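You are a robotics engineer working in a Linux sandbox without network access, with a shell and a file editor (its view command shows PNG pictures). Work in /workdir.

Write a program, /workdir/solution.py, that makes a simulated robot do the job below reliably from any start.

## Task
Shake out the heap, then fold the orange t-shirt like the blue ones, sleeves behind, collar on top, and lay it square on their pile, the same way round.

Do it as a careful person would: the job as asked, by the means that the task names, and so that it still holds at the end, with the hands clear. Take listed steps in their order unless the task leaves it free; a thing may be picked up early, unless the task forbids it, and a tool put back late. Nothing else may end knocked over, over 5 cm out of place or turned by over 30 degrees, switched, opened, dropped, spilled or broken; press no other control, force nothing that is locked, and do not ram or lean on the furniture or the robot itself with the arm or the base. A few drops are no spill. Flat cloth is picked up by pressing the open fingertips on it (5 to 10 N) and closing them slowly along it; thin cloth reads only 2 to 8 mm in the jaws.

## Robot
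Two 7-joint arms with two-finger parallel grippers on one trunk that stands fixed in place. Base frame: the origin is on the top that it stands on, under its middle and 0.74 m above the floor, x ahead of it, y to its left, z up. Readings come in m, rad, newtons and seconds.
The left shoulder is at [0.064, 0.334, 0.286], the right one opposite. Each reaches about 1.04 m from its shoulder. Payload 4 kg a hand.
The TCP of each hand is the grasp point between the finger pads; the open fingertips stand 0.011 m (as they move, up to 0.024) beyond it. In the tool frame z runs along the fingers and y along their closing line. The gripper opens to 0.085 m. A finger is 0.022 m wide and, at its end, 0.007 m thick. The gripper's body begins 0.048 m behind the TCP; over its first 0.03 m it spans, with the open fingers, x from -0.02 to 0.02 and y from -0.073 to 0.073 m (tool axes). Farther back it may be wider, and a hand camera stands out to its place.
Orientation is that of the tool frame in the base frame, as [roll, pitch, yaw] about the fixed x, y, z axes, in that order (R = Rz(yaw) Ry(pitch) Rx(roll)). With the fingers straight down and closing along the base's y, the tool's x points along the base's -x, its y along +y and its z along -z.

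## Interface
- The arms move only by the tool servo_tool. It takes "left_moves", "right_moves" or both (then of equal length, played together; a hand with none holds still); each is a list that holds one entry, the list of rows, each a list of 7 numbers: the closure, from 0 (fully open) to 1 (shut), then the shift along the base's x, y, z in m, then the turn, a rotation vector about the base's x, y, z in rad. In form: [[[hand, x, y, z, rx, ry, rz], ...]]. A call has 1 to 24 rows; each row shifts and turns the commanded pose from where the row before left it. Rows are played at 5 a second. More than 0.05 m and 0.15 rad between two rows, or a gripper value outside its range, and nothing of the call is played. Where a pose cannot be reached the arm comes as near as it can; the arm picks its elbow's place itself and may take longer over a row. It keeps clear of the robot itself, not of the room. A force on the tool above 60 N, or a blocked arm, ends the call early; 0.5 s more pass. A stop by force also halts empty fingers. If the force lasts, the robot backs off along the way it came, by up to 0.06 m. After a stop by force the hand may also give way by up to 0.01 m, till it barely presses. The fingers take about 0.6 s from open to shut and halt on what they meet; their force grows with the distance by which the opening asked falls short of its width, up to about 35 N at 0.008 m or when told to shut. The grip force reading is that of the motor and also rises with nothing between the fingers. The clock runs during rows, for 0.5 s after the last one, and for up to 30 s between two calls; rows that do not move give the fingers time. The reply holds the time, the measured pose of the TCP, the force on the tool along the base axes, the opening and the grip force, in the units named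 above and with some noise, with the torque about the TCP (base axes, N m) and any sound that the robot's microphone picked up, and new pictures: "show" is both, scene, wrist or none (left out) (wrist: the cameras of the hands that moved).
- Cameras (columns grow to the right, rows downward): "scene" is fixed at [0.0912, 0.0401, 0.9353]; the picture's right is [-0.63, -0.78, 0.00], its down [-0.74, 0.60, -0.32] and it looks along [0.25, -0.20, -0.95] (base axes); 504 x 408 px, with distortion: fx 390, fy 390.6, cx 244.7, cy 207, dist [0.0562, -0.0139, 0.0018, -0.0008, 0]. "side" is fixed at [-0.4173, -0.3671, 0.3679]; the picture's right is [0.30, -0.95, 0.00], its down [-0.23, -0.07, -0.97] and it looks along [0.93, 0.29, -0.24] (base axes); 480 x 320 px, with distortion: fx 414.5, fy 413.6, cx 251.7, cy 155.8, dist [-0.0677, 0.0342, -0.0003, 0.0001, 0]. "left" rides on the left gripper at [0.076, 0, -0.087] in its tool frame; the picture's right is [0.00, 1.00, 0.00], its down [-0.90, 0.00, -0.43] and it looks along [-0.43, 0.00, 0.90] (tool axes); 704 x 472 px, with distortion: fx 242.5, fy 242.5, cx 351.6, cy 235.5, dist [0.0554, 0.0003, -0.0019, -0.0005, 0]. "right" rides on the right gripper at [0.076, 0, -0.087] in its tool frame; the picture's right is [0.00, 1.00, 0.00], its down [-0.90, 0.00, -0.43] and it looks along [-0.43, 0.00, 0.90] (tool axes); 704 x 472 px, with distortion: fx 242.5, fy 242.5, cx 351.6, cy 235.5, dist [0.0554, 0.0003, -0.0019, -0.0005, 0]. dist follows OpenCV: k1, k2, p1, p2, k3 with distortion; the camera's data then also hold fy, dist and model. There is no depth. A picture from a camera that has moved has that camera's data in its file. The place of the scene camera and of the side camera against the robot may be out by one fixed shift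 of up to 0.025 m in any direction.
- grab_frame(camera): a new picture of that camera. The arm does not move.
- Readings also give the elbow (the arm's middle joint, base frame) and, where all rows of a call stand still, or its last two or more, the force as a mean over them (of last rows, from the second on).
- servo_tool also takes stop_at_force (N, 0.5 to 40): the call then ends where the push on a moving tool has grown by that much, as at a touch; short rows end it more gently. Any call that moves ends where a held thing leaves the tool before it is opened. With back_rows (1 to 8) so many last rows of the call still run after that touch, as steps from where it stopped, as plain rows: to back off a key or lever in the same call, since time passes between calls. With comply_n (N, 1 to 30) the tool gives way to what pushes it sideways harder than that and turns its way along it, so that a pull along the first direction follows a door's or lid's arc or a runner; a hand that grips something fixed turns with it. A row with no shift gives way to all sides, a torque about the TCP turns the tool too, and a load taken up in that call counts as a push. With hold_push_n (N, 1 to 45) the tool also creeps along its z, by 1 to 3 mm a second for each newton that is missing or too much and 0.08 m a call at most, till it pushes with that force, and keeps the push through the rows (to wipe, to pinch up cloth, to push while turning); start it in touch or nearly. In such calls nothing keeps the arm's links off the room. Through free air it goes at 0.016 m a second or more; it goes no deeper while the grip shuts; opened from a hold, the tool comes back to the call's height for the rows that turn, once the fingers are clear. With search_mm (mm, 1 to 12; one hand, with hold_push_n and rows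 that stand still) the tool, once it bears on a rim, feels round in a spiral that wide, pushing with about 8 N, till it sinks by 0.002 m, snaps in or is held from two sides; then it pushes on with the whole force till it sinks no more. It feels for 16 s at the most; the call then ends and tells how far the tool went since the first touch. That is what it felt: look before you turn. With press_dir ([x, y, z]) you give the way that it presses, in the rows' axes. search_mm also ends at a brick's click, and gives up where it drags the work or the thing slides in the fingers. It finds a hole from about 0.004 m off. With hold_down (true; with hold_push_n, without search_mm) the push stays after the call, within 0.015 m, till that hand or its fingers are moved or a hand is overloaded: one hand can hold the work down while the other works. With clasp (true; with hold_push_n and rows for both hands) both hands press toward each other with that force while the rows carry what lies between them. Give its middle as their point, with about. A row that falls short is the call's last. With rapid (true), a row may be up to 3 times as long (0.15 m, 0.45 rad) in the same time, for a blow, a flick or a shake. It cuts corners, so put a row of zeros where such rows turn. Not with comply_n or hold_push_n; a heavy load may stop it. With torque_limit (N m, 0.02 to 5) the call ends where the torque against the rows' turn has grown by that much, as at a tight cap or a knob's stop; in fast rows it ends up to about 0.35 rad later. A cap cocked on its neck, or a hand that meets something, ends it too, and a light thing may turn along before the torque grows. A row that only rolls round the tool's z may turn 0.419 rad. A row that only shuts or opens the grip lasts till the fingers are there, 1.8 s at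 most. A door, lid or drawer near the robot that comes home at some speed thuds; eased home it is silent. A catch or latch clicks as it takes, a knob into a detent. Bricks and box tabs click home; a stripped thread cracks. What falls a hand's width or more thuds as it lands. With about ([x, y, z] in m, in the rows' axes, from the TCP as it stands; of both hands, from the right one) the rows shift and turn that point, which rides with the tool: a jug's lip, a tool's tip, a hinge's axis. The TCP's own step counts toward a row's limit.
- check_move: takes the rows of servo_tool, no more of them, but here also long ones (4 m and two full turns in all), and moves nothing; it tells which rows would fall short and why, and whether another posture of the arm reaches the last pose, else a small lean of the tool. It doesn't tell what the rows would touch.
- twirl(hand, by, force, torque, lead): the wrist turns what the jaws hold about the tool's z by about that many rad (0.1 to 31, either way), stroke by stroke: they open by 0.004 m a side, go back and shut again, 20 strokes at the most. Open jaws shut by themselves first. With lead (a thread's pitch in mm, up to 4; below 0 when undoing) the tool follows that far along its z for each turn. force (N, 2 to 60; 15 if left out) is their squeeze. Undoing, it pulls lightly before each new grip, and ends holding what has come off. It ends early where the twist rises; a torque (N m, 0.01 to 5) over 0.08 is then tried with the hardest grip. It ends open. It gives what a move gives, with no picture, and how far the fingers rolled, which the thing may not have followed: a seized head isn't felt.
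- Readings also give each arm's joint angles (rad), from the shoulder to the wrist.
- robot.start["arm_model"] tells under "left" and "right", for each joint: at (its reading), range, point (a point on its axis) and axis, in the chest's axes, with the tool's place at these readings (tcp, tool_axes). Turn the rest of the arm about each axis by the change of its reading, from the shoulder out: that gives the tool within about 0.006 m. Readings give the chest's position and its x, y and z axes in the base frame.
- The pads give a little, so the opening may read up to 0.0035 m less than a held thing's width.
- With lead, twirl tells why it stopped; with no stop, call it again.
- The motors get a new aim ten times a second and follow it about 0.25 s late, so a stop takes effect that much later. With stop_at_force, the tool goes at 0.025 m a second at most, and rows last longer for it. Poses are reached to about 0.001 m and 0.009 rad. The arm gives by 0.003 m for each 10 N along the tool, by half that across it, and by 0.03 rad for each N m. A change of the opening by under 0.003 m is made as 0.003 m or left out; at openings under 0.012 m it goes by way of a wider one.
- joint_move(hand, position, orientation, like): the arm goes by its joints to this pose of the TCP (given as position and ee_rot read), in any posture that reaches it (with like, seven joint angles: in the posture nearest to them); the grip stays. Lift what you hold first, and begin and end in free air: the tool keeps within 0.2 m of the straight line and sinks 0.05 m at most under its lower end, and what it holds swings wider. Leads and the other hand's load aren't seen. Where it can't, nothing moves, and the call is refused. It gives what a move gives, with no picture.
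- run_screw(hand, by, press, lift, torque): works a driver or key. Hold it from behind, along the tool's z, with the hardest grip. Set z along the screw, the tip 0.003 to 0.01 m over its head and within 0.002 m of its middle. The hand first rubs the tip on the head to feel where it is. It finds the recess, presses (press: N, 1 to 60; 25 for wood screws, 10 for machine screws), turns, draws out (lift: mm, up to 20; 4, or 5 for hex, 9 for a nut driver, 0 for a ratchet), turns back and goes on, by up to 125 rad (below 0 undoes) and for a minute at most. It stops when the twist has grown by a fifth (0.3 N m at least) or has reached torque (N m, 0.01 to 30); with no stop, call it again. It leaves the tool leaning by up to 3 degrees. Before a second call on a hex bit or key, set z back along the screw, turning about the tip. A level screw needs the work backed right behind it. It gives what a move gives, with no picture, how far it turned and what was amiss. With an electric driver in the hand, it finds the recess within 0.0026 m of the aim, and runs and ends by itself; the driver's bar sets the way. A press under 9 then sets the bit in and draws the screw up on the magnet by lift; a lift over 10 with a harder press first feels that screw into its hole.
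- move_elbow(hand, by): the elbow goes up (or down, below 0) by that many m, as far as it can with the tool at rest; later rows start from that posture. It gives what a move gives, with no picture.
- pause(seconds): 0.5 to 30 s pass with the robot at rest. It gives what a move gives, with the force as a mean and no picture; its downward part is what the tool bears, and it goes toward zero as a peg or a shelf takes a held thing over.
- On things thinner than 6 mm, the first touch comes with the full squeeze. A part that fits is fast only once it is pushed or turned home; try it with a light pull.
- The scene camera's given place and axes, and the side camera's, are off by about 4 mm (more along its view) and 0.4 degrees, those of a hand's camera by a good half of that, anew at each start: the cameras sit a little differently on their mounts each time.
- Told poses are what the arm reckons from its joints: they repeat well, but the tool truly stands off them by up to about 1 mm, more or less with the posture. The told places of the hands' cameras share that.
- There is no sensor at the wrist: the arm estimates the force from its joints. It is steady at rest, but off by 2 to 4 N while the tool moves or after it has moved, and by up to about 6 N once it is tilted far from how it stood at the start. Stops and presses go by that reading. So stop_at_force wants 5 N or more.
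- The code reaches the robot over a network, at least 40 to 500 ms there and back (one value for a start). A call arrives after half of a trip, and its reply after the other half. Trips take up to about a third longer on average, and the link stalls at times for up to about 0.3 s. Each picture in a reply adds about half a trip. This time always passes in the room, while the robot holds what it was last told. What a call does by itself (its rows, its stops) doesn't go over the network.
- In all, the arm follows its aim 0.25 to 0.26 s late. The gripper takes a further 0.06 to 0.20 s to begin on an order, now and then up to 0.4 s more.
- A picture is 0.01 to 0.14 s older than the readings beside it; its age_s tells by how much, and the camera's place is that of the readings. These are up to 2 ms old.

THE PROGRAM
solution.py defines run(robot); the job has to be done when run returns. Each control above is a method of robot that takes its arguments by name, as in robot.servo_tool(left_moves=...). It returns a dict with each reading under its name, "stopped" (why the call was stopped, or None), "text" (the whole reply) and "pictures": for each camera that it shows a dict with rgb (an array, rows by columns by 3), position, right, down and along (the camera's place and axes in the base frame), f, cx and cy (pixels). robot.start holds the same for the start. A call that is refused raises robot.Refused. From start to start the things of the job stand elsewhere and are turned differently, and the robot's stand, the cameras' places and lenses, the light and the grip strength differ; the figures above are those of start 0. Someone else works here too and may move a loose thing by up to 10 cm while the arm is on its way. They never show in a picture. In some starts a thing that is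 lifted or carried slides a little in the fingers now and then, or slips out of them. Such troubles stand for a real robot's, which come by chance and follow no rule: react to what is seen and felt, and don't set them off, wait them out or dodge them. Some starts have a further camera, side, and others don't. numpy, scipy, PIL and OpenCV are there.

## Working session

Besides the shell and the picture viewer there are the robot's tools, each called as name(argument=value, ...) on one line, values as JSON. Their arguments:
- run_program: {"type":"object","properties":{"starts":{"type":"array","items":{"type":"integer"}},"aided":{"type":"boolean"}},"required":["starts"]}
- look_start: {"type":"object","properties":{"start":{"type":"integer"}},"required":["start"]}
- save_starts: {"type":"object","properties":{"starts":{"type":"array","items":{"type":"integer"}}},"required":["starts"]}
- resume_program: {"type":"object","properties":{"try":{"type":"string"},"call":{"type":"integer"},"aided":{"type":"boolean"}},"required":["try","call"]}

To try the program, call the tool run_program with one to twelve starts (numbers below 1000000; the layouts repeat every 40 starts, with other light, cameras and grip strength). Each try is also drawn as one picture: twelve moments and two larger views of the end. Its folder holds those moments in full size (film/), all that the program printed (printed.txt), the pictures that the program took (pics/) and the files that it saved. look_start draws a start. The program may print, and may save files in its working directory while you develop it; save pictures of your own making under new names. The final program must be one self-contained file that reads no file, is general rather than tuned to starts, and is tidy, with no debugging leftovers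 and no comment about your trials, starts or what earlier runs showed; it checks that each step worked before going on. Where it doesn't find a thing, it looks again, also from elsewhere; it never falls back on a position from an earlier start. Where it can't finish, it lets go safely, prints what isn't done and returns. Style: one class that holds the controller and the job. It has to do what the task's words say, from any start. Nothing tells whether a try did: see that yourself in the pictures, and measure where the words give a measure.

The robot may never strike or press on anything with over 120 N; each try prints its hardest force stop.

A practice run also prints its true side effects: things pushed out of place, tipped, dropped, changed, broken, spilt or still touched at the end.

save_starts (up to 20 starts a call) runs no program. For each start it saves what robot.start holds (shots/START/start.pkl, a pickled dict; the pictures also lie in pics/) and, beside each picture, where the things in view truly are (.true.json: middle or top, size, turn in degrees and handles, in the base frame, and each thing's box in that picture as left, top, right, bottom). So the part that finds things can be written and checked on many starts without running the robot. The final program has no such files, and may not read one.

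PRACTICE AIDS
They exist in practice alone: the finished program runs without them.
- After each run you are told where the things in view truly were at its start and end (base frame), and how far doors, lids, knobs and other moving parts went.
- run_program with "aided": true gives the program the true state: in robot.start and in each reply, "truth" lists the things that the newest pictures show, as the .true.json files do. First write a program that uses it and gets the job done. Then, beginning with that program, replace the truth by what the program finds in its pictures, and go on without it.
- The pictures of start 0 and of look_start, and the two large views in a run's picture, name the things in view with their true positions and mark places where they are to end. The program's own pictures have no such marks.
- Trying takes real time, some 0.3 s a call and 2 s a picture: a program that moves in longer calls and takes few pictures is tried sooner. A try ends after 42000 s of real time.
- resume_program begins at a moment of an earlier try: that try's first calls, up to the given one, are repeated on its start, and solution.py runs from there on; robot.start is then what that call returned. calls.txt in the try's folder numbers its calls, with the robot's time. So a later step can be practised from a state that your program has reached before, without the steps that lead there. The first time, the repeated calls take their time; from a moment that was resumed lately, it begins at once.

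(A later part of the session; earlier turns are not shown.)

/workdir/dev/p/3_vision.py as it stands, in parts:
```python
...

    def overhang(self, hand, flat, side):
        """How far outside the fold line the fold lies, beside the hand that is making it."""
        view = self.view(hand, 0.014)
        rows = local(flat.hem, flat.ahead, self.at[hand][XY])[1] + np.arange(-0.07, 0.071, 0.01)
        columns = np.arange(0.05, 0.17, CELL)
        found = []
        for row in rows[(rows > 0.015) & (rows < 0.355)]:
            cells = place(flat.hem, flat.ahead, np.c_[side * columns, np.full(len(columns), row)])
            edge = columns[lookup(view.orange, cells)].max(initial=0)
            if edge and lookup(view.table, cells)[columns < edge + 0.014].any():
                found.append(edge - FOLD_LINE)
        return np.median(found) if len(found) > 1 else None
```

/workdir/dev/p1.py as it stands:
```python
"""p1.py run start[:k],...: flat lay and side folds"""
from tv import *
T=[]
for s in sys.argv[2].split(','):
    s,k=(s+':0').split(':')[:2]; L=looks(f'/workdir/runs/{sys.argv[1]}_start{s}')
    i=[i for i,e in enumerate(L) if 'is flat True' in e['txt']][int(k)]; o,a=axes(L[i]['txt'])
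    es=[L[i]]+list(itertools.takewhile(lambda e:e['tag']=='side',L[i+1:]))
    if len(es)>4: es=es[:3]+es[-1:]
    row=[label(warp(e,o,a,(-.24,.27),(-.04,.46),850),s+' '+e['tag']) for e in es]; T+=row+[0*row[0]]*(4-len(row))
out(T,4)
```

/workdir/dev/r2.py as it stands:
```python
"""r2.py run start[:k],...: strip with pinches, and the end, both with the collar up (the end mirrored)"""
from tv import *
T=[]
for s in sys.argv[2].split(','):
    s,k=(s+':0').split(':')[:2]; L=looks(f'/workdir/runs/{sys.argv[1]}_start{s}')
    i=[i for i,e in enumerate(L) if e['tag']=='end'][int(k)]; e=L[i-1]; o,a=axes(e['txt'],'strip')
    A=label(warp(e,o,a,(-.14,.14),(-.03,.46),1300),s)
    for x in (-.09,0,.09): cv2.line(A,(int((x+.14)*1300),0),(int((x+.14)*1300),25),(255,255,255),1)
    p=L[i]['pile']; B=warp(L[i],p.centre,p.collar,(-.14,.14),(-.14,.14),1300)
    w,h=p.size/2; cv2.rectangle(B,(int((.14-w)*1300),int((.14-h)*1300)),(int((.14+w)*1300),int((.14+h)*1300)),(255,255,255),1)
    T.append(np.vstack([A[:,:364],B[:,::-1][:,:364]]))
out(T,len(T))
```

View /workdir/v/a.png

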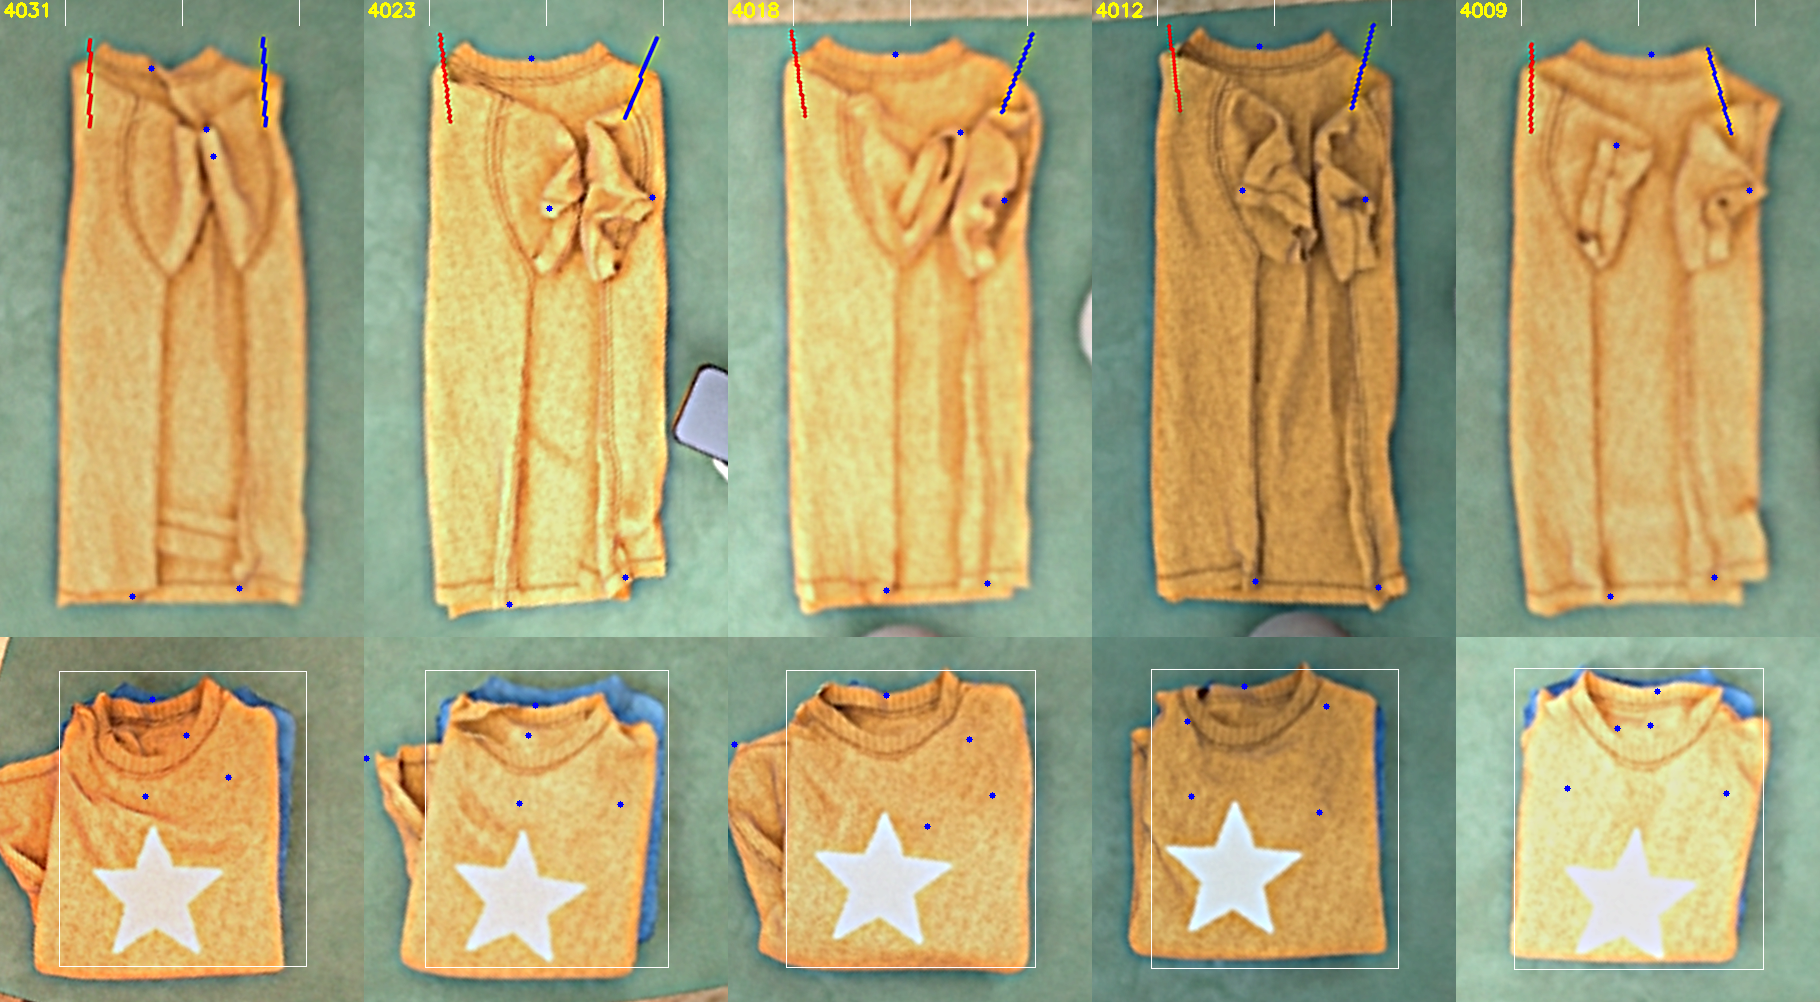

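```bash
cd /workdir; for s in 4001 4002 4006 4008 4009 4012 4014 4018 4023 4024 4031 4036; do echo == $s; grep -E "is flat True|overhang|fold edge|SLIDE|strip " runs/014_start$s/log.txt | sed -E 's/np.float64//g; s/ m[0-9]+_over.*//; s/ +/ /g; s/overhang /oh /; s/hand at //' | awk '/^ oh/{printf "%s;", $0; next}{print ""; print $0}' | grep -v "^$" | grep -vE "is flat|SLIDE" | cut -c1-230; done
```

```text
== 4001
 oh left 0.01 [0.076 0.017]; oh right 0.011 [0.031 0.308]; oh left -0.005 [0.056 0.017]; oh right 0.001 [0.009 0.308];
 fold edge 1 [0.086 0.095 0.1 0.099 0.1 0.098 0.1 0.101] other [0.159 0.157 0.159 0.155 0.16 0.178 0.186 0.177] pile -0.007
 fold edge 1 [0.074 0.078 0.079 0.08 0.078 0.077 0.076 0.079] other [0.203 0.197 0.194 0.191 0.187 0.214 0.233 0.224] pile 0.011
 oh left 0.005 [-0.017 0.031]; oh right 0.015 [-0.016 0.329]; oh left -0.001 [-0.007 0.031]; oh right -0.011 [0.014 0.329]; oh left None [0.069 0.345]; oh left -0.013 [0.053 0.345];
 strip [0.181 0.153] -72.3 1.0 [-0.098 -0.009] [0.1 0.434] [(0.19), (0.192), (0.192), (0.185), (0.179)]
== 4002
 oh left 0.009 [0.058 0.021]; oh right 0.011 [0.045 0.307]; oh left -0.003 [0.04 0.021]; oh right -0.004 [0.023 0.307];
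 fold edge 1 [0.089 0.088 0.089 0.086 0.081 0.074 0.075 0.079] other [0.156 0.155 0.155 0.155 0.155 0.155 0.201 0.2 ] pile 0.212
 oh right 0.005 [-0.052 0.032]; oh left 0.009 [-0.041 0.339]; oh right -0.003 [-0.042 0.032]; oh left -0.001 [-0.023 0.339];
 strip [ 0.102 -0.03 ] -1.2 1.0 [-0.095 -0.013] [0.097 0.438] [(0.178), (0.188), (0.188), (0.18), (0.188)]
== 4006
 oh right 0.005 [-0.059 0.032]; oh left -0.007 [-0.034 0.341]; oh right 0.001 [-0.049 0.032]; oh left -0.007 [-0.034 0.341];
 fold edge -1 [0.091 0.093 0.095 0.093 0.09 0.086 0.084 0.084] other [0.16 0.155 0.147 0.136 0.123 0.126 0.136 0.144] pile -0.012
 fold edge -1 [0.07 0.072 0.078 0.081 0.08 0.079 0.078 0.08 ] other [0.182 0.18 0.177 0.173 0.165 0.151 0.152 0.152] pile 0.011
 oh right -0.006 [0.039 0.019]; oh left 0.017 [0.088 0.359]; oh right -0.007 [0.039 0.019]; oh left -0.001 [0.054 0.359];
 strip [ 0.165 -0.219] 85.5 1.0 [-0.098 -0.009] [0.099 0.431] [(0.177), (0.189), (0.191), (0.183), (0.189)]
 oh right 0.001 [-0.051 0.02 ]; oh left -0.005 [-0.041 0.329];
 fold edge -1 [0.091 0.095 0.097 0.097 0.094 0.092 0.092 0.092] other [0.144 0.139 0.126 0.117 0.114 0.115 0.118 0.126] pile -0.009
 fold edge -1 [0.073 0.073 0.074 0.074 0.073 0.069 0.067 0.065] other [0.164 0.162 0.152 0.142 0.143 0.141 0.151 0.158] pile 0.036
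 oh right 0.003 [0.052 0.028]; oh left 0.026 [0.069 0.367]; oh right -0.003 [0.046 0.028]; oh left -0.008 [0.024 0.367];
== 4008
 oh left -0.005 [0.049 0.017]; oh right 0.001 [0.047 0.318];
 fold edge 1 [0.091 0.095 0.095 0.095 0.093 0.091 0.09 0.093] other [0.16 0.158 0.158 0.156 0.153 0.148 0.16 0.156] pile -0.01
 fold edge 1 [0.076 0.069 0.076 0.077 0.077 0.076 0.073 0.075] other [0.185 0.186 0.187 0.187 0.187 0.232 0.248 0.257] pile -0.006
 oh left -0.003 [-0.037 0.02 ]; oh right 0.001 [0.01 0.304];
 strip [ 0.049 -0.049] -39.4 1.0 [-0.096 -0.008] [0.097 0.436] [(0.188), (0.188), (0.189), (0.186), (0.187)]
== 4009
 oh left 0.011 [0.06 0.017]; oh right 0.005 [0.039 0.322]; oh left -0.011 [0.038 0.017]; oh right -0.001 [0.029 0.322];
 fold edge 1 [0.082 0.085 0.085 0.086 0.086 0.089 0.091 0.098] other [0.158 0.153 0.142 0.147 0.156 0.167 0.186 0.2 ] pile -0.024
 fold edge 1 [0.09 0.083 0.078 0.078 0.075 0.072 0.067 0.068] other [0.168 0.171 0.175 0.177 0.178 0.203 0.232 0.235] pile 0.006
 oh left 0.0 [-0.042 0.018]; oh right 0.003 [-0.014 0.323];
 strip [0.144 0.177] -66.7 1.0 [-0.099 -0.013] [0.109 0.429] [(0.19), (0.192), (0.195), (0.192), (0.199)]
== 4012
 fold edge 1 [0.103 0.104 0.103 0.103 0.101 0.101 0.105 0.108] other [0.145 0.147 0.15 0.148 0.141 0.144 0.147 0.151] pile -0.006
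 fold edge 1 [0.075 0.067 0.077 0.079 0.08 0.078 0.076 0.077] other [0.197 0.196 0.194 0.192 0.19 0.205 0.247 0.228] pile -0.006
 oh left -0.001 [-0.023 0.017]; oh right 0.013 [-0.014 0.276]; oh left -0.005 [-0.023 0.017]; oh right -0.005 [0.012 0.276];
 strip [ 0.055 -0.031] -50.0 1.0 [-0.096 -0.009] [0.103 0.438] [(0.189), (0.185), (0.189), (0.185), (0.183)]
== 4014
 oh left -0.001 [0.055 0.017]; oh right 0.001 [0.029 0.303];
 fold edge 1 [0.095 0.096 0.097 0.099 0.097 0.096 0.094 0.103] other [0.157 0.151 0.14 0.134 0.14 0.161 0.18 0.189] pile -0.021
 fold edge 1 [0.086 0.083 0.084 0.083 0.082 0.076 0.073 0.078] other [0.169 0.172 0.174 0.174 0.178 0.224 0.24 0.229] pile 0.01
 oh left -0.002 [-0.041 0.017]; oh right -0.003 [-0.002 0.288];
 strip [0.158 0.167] -71.9 1.0 [-0.095 -0.008] [0.099 0.434] [(0.182), (0.185), (0.188), (0.178), (0.188)]
== 4018
 oh left 0.005 [0.067 0.024]; oh right 0.015 [0.034 0.334]; oh left -0.003 [0.057 0.024]; oh right -0.011 [0.004 0.334];
 fold edge 1 [0.093 0.095 0.096 0.094 0.088 0.08 0.072 0.067] other [0.171 0.168 0.167 0.164 0.162 0.157 0.161 0.151] pile -0.008
 fold edge 1 [0.061 0.065 0.07 0.074 0.075 0.073 0.07 0.075] other [0.208 0.205 0.203 0.201 0.199 0.196 0.211 0.199] pile 0.027
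 oh left -0.004 [-0.027 0.023]; oh right 0.039 [-0.046 0.343]; oh left -0.006 [-0.027 0.023]; oh right 0.019 [-0.001 0.343];
 strip [ 0.048 -0.054] -46.6 1.0 [-0.099 -0.01 ] [0.103 0.433] [(0.18), (0.186), (0.188), (0.188), (0.2)]
== 4023
 oh left 0.009 [0.072 0.027]; oh right -0.005 [0.044 0.326]; oh left -0.011 [0.054 0.027]; oh right -0.006 [0.044 0.326];
 fold edge 1 [0.074 0.093 0.097 0.097 0.096 0.094 0.092 0.092] other [0.166 0.155 0.139 0.145 0.158 0.164 0.197 0.202] pile -0.012
 fold edge 1 [0.072 0.075 0.08 0.081 0.08 0.08 0.073 0.075] other [0.197 0.187 0.184 0.18 0.185 0.184 0.216 0.243] pile -0.002
 oh left 0.002 [-0.023 0.042]; oh right 0.025 [-0.003 0.313]; oh left 0.002 [-0.019 0.042]; oh right 0.002 [0.042 0.313];
 strip [0.175 0.204] -84.2 0.86 [-0.105 -0.011] [0.113 0.43 ] [(0.185), (0.191), (0.194), (0.213), (0.199)]
 oh left -0.004 [0.057 0.018]; oh right 0.009 [0.037 0.323]; oh left -0.004 [0.057 0.018]; oh right 0.001 [0.019 0.323];
 fold edge 1 [0.09 0.096 0.096 0.095 0.094 0.094 0.095 0.098] other [0.156 0.157 0.16 0.157 0.152 0.144 0.162 0.18 ] pile -0.01
 fold edge 1 [0.089 0.089 0.086 0.084 0.081 0.076 0.069 0.066] other [0.167 0.173 0.176 0.18 0.183 0.225 0.249 0.243] pile 0.0
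 oh left 0.001 [-0.041 0.017]; oh right 0.005 [0.002 0.307]; oh left 0.001 [-0.039 0.017]; oh right -0.005 [0.012 0.307];
 strip [0.102 0.191] -66.5 1.0 [-0.095 -0.015] [0.094 0.428] [(0.179), (0.186), (0.188), (0.183), (0.183)]
== 4024
 oh left 0.003 [0.05 0.027]; oh right 0.017 [0.047 0.35 ]; oh left 0.001 [0.044 0.027]; oh right -0.017 [0.013 0.35 ];
 fold edge 1 [0.099 0.098 0.096 0.093 0.087 0.081 0.073 0.068] other [0.155 0.157 0.16 0.16 0.16 0.169 0.187 0.186] pile 0.074
 oh right 0.001 [-0.036 0.031]; oh left 0.011 [-0.061 0.352]; oh right -0.001 [-0.034 0.031]; oh left 0.002 [-0.039 0.352];
 strip [ 0.111 -0.046] -1.8 1.0 [-0.093 -0.007] [0.095 0.431] [(0.172), (0.184), (0.184), (0.178), (0.176)]
== 4031
 oh left 0.011 [0.058 0.017]; oh right 0.021 [0.04 0.331]; oh left -0.011 [0.036 0.017]; oh right -0.015 [-0.002 0.331];
 fold edge 1 [0.098 0.097 0.092 0.086 0.081 0.076 0.069 0.067] other [0.16 0.151 0.136 0.148 0.151 0.164 0.177 0.187] pile -0.011
 fold edge 1 [0.076 0.074 0.076 0.078 0.078 0.078 0.075 0.079] other [0.194 0.192 0.191 0.191 0.191 0.196 0.211 0.216] pile 0.005
 oh left -0.001 [-0.03 0.026]; oh right 0.018 [-0.023 0.327]; oh left -0.005 [-0.03 0.026]; oh right -0.012 [0.013 0.327]; oh left None [0.069 0.357]; oh left None [0.053 0.357];
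 strip [0.213 0.229] -82.7 1.0 [-0.096 -0.006] [0.096 0.426] [(0.188), (0.19), (0.19), (0.178), (0.167)]
== 4036
 oh left 0.009 [0.059 0.017]; oh right 0.01 [0.031 0.31 ]; oh left -0.007 [0.041 0.017]; oh right -0.008 [0.011 0.31 ];
 fold edge 1 [0.085 0.088 0.088 0.087 0.084 0.083 0.085 0.089] other [0.167 0.165 0.161 0.159 0.156 0.152 0.167 0.159] pile -0.014
 fold edge 1 [0.083 0.076 0.08 0.08 0.08 0.078 0.075 0.077] other [0.18 0.18 0.181 0.182 0.182 0.223 0.239 0.248] pile -0.016
 oh left -0.007 [0.071 0.017]; oh right 0.013 [0.035 0.317]; oh left -0.009 [0.071 0.017]; oh right -0.003 [0.009 0.317];
 fold edge 1 [0.085 0.094 0.094 0.095 0.093 0.094 0.096 0.097] other [0.175 0.169 0.165 0.16 0.161 0.16 0.162 0.162] pile -0.018
 fold edge 1 [0.097 0.082 0.084 0.083 0.081 0.077 0.076 0.074] other [0.193 0.192 0.193 0.193 0.192 0.229 0.241 0.262] pile -0.018
```

```bash
cd /workdir/dev; python3 p1.py 014 4002,4024,4031,4018
```

```text
(no output)
```

View /workdir/v/a.png

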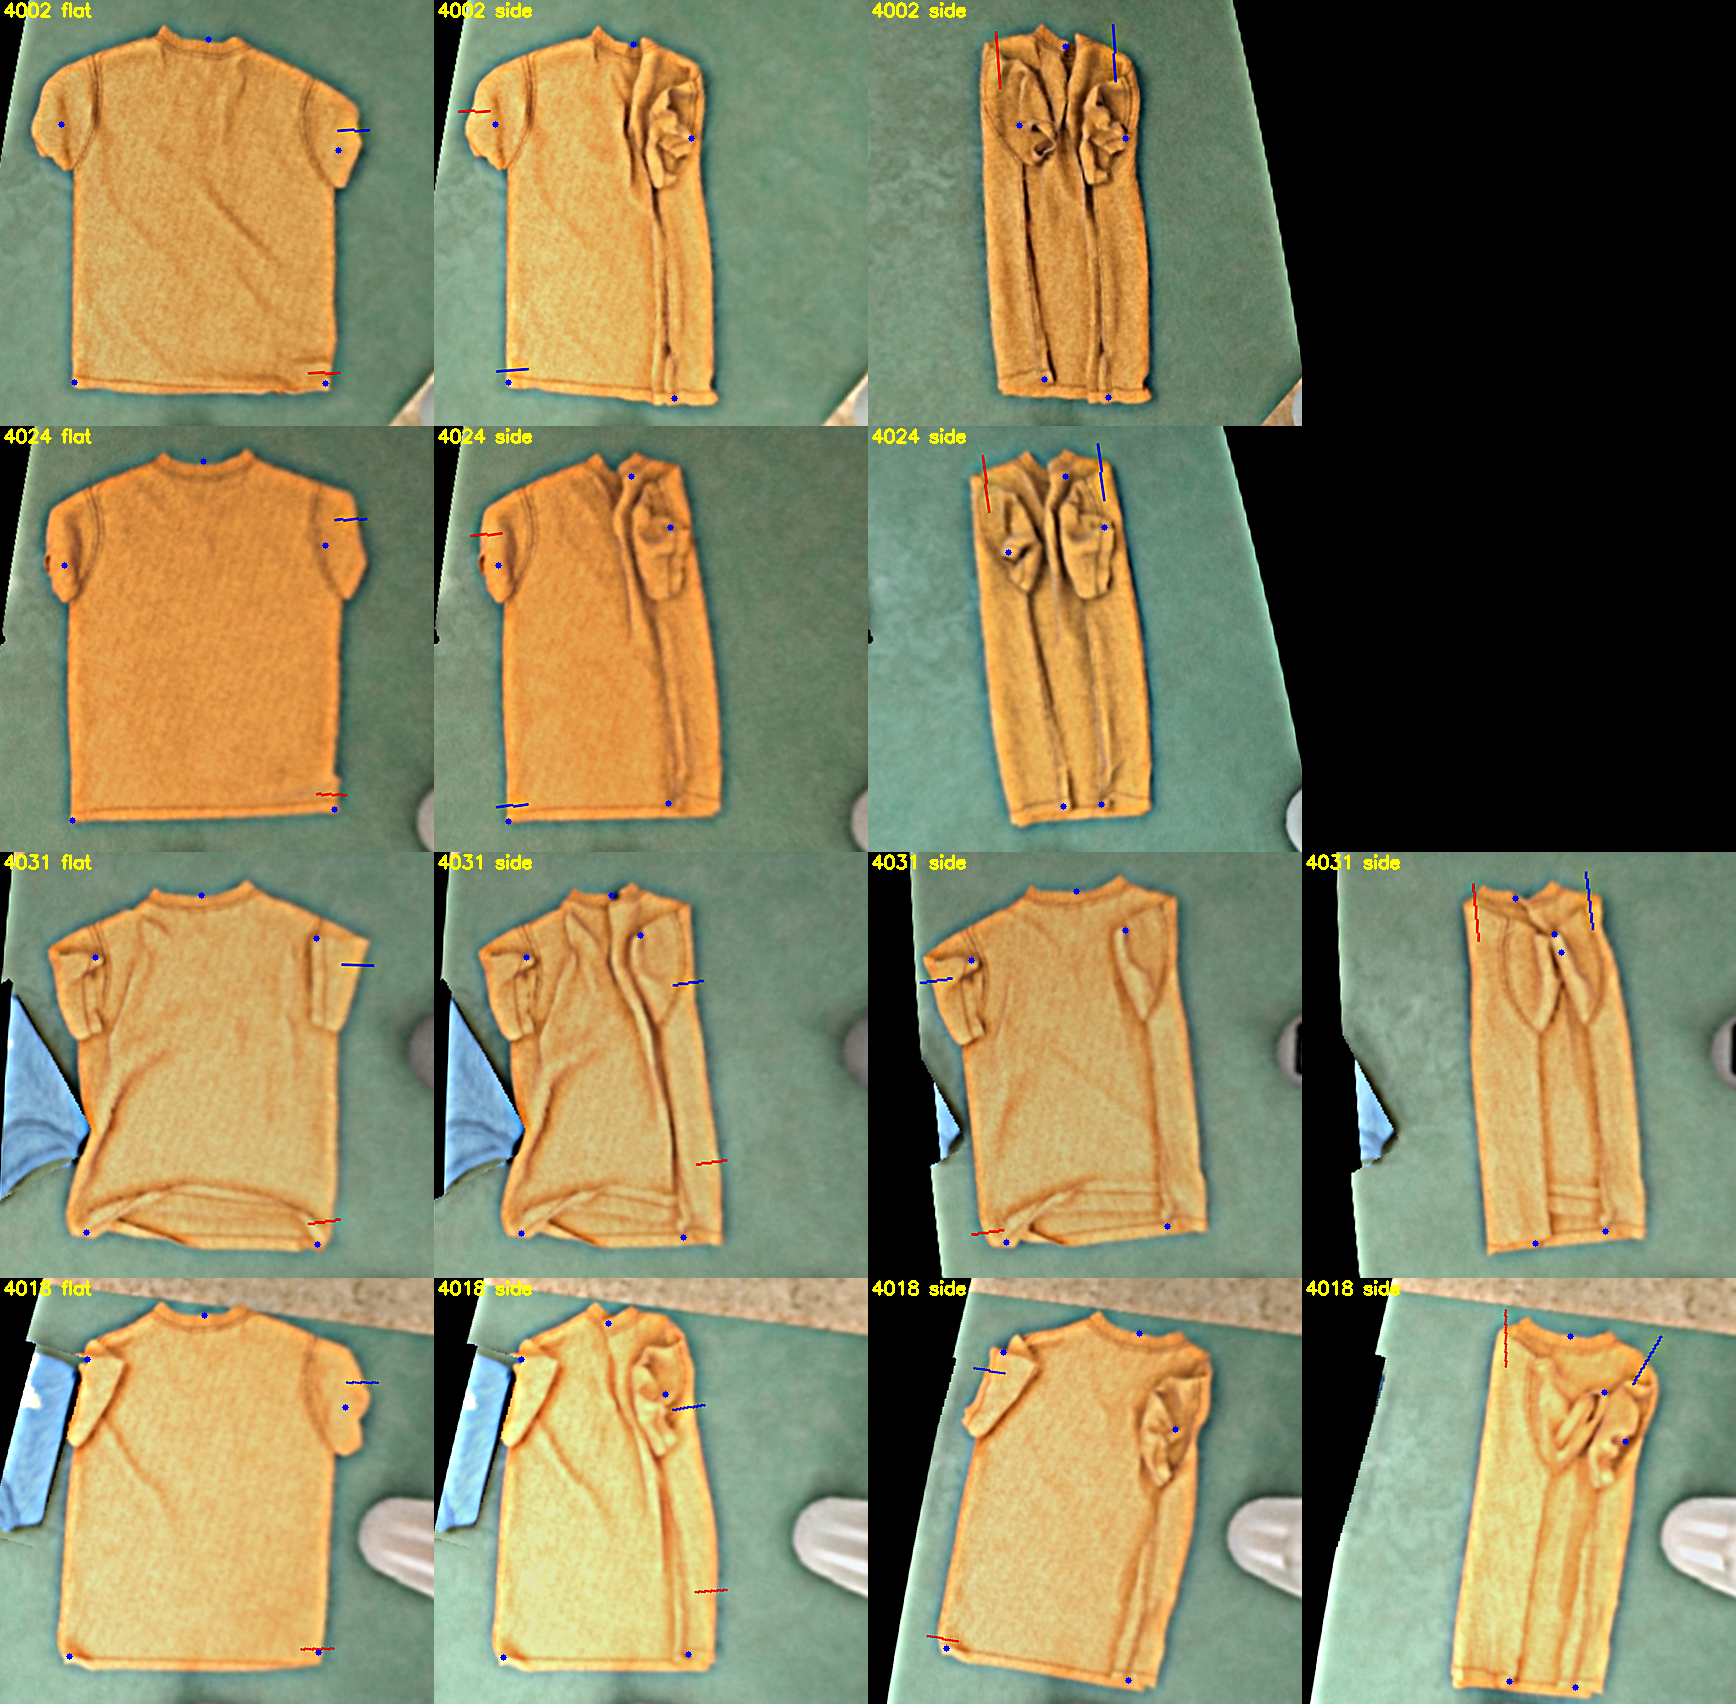

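```bash
cd /workdir/dev; python3 r2.py 014 4008,4014,4023,4001,4006
```

```text
(no output)
```

View /workdir/v/a.png

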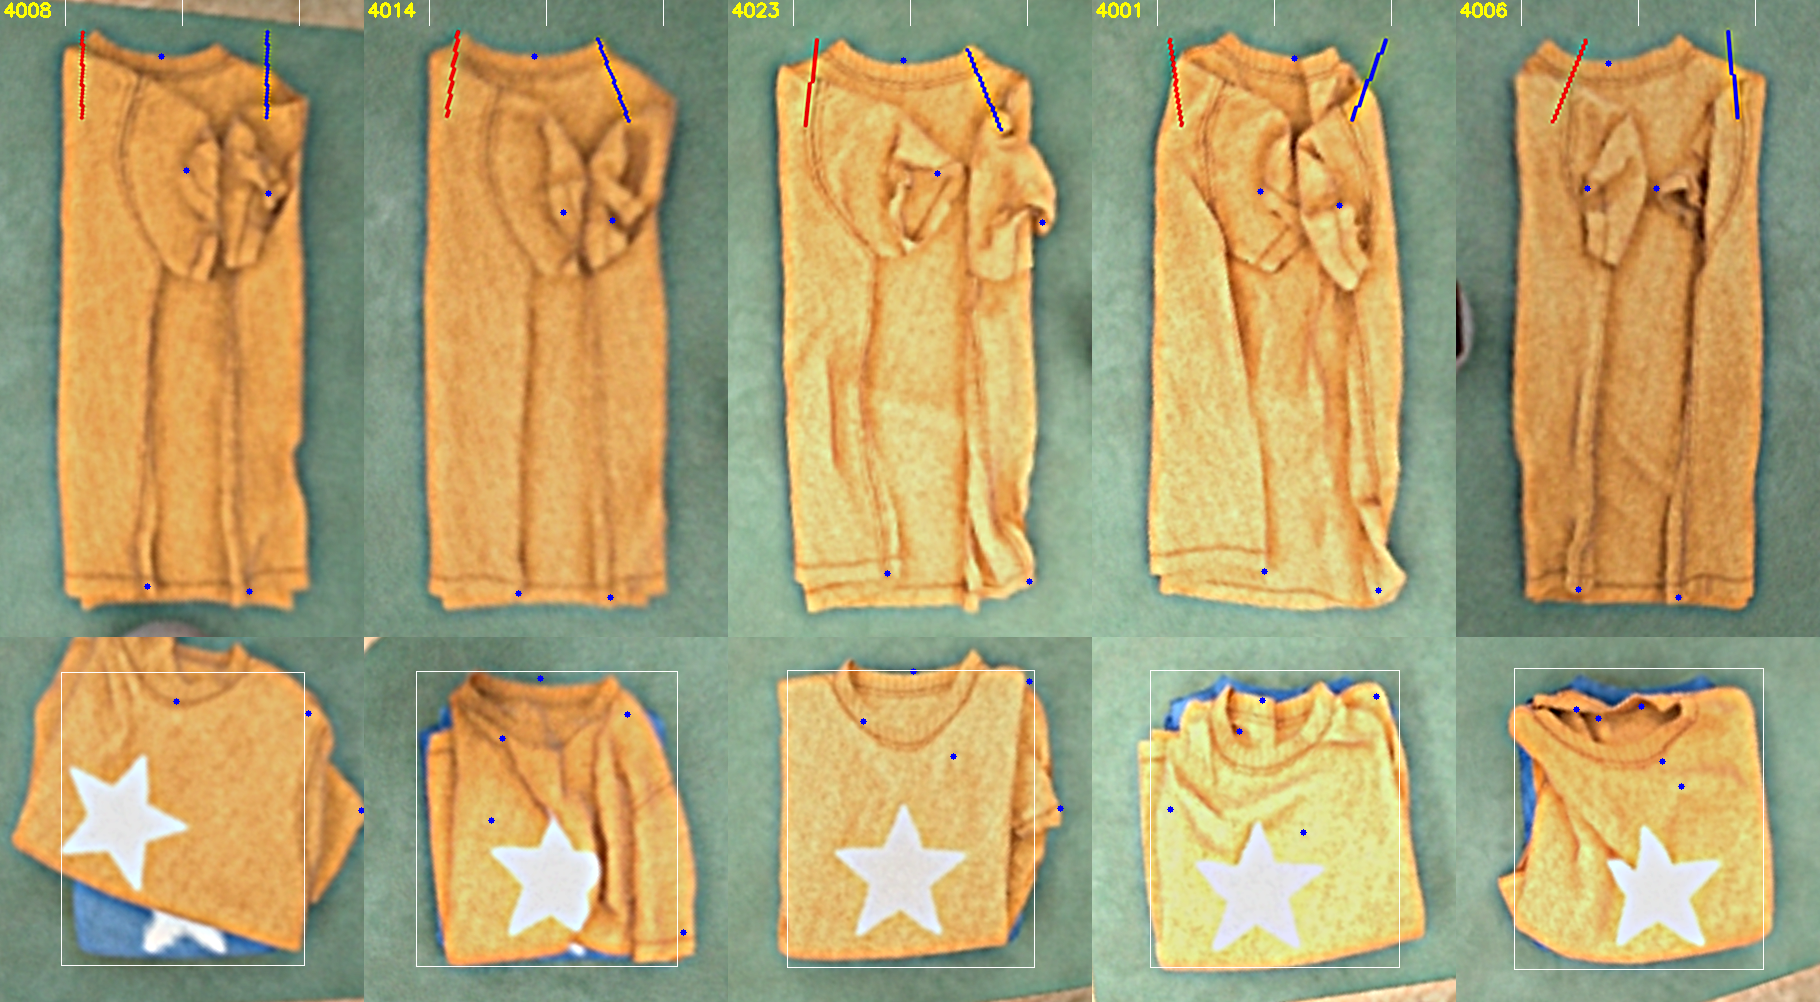

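```bash
cd /workdir/dev; python3 p1.py 014 4036,4036:1,4008; grep -A14 "SLIDE" ../runs/014_start4036/log.txt | cut -c1-220 | head -40
```

```text
  SLIDE 27.3 ([[0.002, -0.004], [0.102, 0.404]], ['left', 'right'])
    joint_move left [ 1.1  0.5 -0.5  1.7  0.3  1.1 -1.1] -> [ 1.5  0.4 -0.   1.7  0.   1.  -0.9] 3.0
    joint_move right [ 0.2  0.1  0.5  2.2 -0.1  1.1 -0.3] -> [-0.3  0.1 -0.   2.2 -0.1  1.  -0.3] 2.4
[434s 5745 #160] pinched l [0.097, -0.158, 0.029] F[-2.3, -1.8, 6.2] w0.0029 r [0.274, -0.287, 0.029] F[-0.8, -0.6, 11.8] w0.0036
    joint_move left [-0.1  0.1  0.5  1.7 -0.   1.4  0.6] -> [-0.5  0.1  0.   1.7 -0.   1.4  0.5] 2.4
    joint_move right [ 0.3  0.  -0.3  1.3  0.   1.8 -0. ] -> [ 0.5  0.  -0.1  1.3  0.   1.8 -0. ] 1.8
[453s 5873 #170] looked side l [0.36, 0.5, 0.33] F[-2.2, 1.1, -1.0] w0.0852 r [0.327, -0.153, 0.463] F[1.7, 1.5, 2.1] w0.0852
   truth {'own_corners': [[0.014, -0.072, 0.019], [0.194, 0.06, 0.005], [0.47, -0.163, 0.008], [0.215, -0.312, 0.012]], 'neck': [0.331, -0.357, 0.003], 'lies_open': 0.75, 'top_z': 0.032} area 0.113 star 0.0
   fold edge 1 [0.083 0.076 0.08  0.08  0.08  0.078 0.075 0.077] other [0.18  0.18  0.181 0.182 0.182 0.223 0.239 0.248] pile -0.016
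   plan 120.0 (0.0s) [[0.186, 0.032], [0.426, -0.153]] None 
[453s 5873 #170] SETBACK the shirt lies out of reach l [0.36, 0.5, 0.33] F[-2.2, 1.1, -1.0] w0.0852 r [0.327, -0.153, 0.463] F[1.7, 1.5, 2.1] w0.0852
[459s 5887 #174] looked again l [0.36, 0.499, 0.329] F[-0.9, 0.1, 0.8] w0.0852 r [0.231, -0.171, 0.463] F[1.8, 2.1, 2.5] w0.0852
   truth {'own_corners': [[0.014, -0.072, 0.019], [0.194, 0.06, 0.005], [0.47, -0.163, 0.008], [0.215, -0.312, 0.012]], 'neck': [0.331, -0.357, 0.003], 'lies_open': 0.75, 'top_z': 0.032} area 0.113 star 0.0
   offers [('rope', 200), ('rope', 206), ('rope', 207), ('rope', 209), ('rope', 209)] diameter 0.474
   plan 1.9 (0.1s) [[0.186, 0.044]] {'r': [0.19, 0.04, 0.03, 1.6, -0.0, 0.0]} ([0.33, -0.3], -67, 1)
--
  SLIDE 24.5 ([[0.018, 0.013], [0.085, 0.427]], ['left', 'right'])
    joint_move left [ 1.1  0.4 -0.6  1.8  0.3  1.  -1. ] -> [ 1.5  0.4 -0.   1.8  0.   1.  -0.7] 3.1
    joint_move right [-0.   0.1  0.4  2.2 -0.2  1.1 -0.3] -> [-0.5  0.1 -0.2  2.2 -0.2  1.1 -0.4] 2.5
    stopped: stopped in row 3 (right hand): the force on the tool changed by as much as was asked; the  [[-2.1, 1.2, 2.5], [1.5, 0.4, 6.6]]
[720s 9327 #283] pinched l [0.102, -0.123, 0.028] F[-3.9, -1.5, 8.0] w0.0065 r [0.256, -0.282, 0.031] F[0.0, -1.1, 8.7] w0.0029
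    joint_move left [-0.   0.1  0.5  1.7 -0.   1.4  0.6] -> [-0.5  0.1  0.   1.7 -0.   1.4  0.5] 2.3
    joint_move right [ 0.  -0.3 -0.4  1.6 -0.1  1.9  0.3] -> [ 0.7 -0.3 -0.   1.6 -0.   1.8  0. ] 2.6
[739s 9471 #293] looked side l [0.36, 0.501, 0.331] F[-1.1, 0.8, -2.5] w0.0848 r [0.344, -0.156, 0.463] F[-0.3, 1.4, 3.1] w0.0852
   truth {'own_corners': [[-0.007, -0.087, 0.007], [0.246, 0.086, 0.002], [0.485, -0.158, 0.014], [0.221, -0.324, 0.014]], 'neck': [0.328, -0.358, 0.004], 'lies_open': 0.8, 'top_z': 0.03} area 0.121 star 0.0
   fold edge 1 [0.097 0.082 0.084 0.083 0.081 0.077 0.076 0.074] other [0.193 0.192 0.193 0.193 0.192 0.229 0.241 0.262] pile -0.018
   plan 120.0 (0.0s) [[0.235, 0.056], [0.449, -0.156]] None 
[739s 9471 #293] SETBACK the shirt lies out of reach l [0.36, 0.501, 0.331] F[-1.1, 0.8, -2.5] w0.0848 r [0.344, -0.156, 0.463] F[-0.3, 1.4, 3.1] w0.0852
[744s 9487 #297] looked again l [0.36, 0.5, 0.33] F[-1.5, -0.2, -1.9] w0.0848 r [0.243, -0.162, 0.462] F[2.9, 1.0, 1.7] w0.0852
   truth {'own_corners': [[-0.007, -0.087, 0.007], [0.246, 0.086, 0.002], [0.485, -0.158, 0.014], [0.221, -0.324, 0.014]], 'neck': [0.328, -0.358, 0.004], 'lies_open': 0.8, 'top_z': 0.03} area 0.121 star 0.0
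   offers [('rope', 200), ('rope', 206), ('rope', 206), ('rope', 208), ('rope', 210)] diameter 0.503
```

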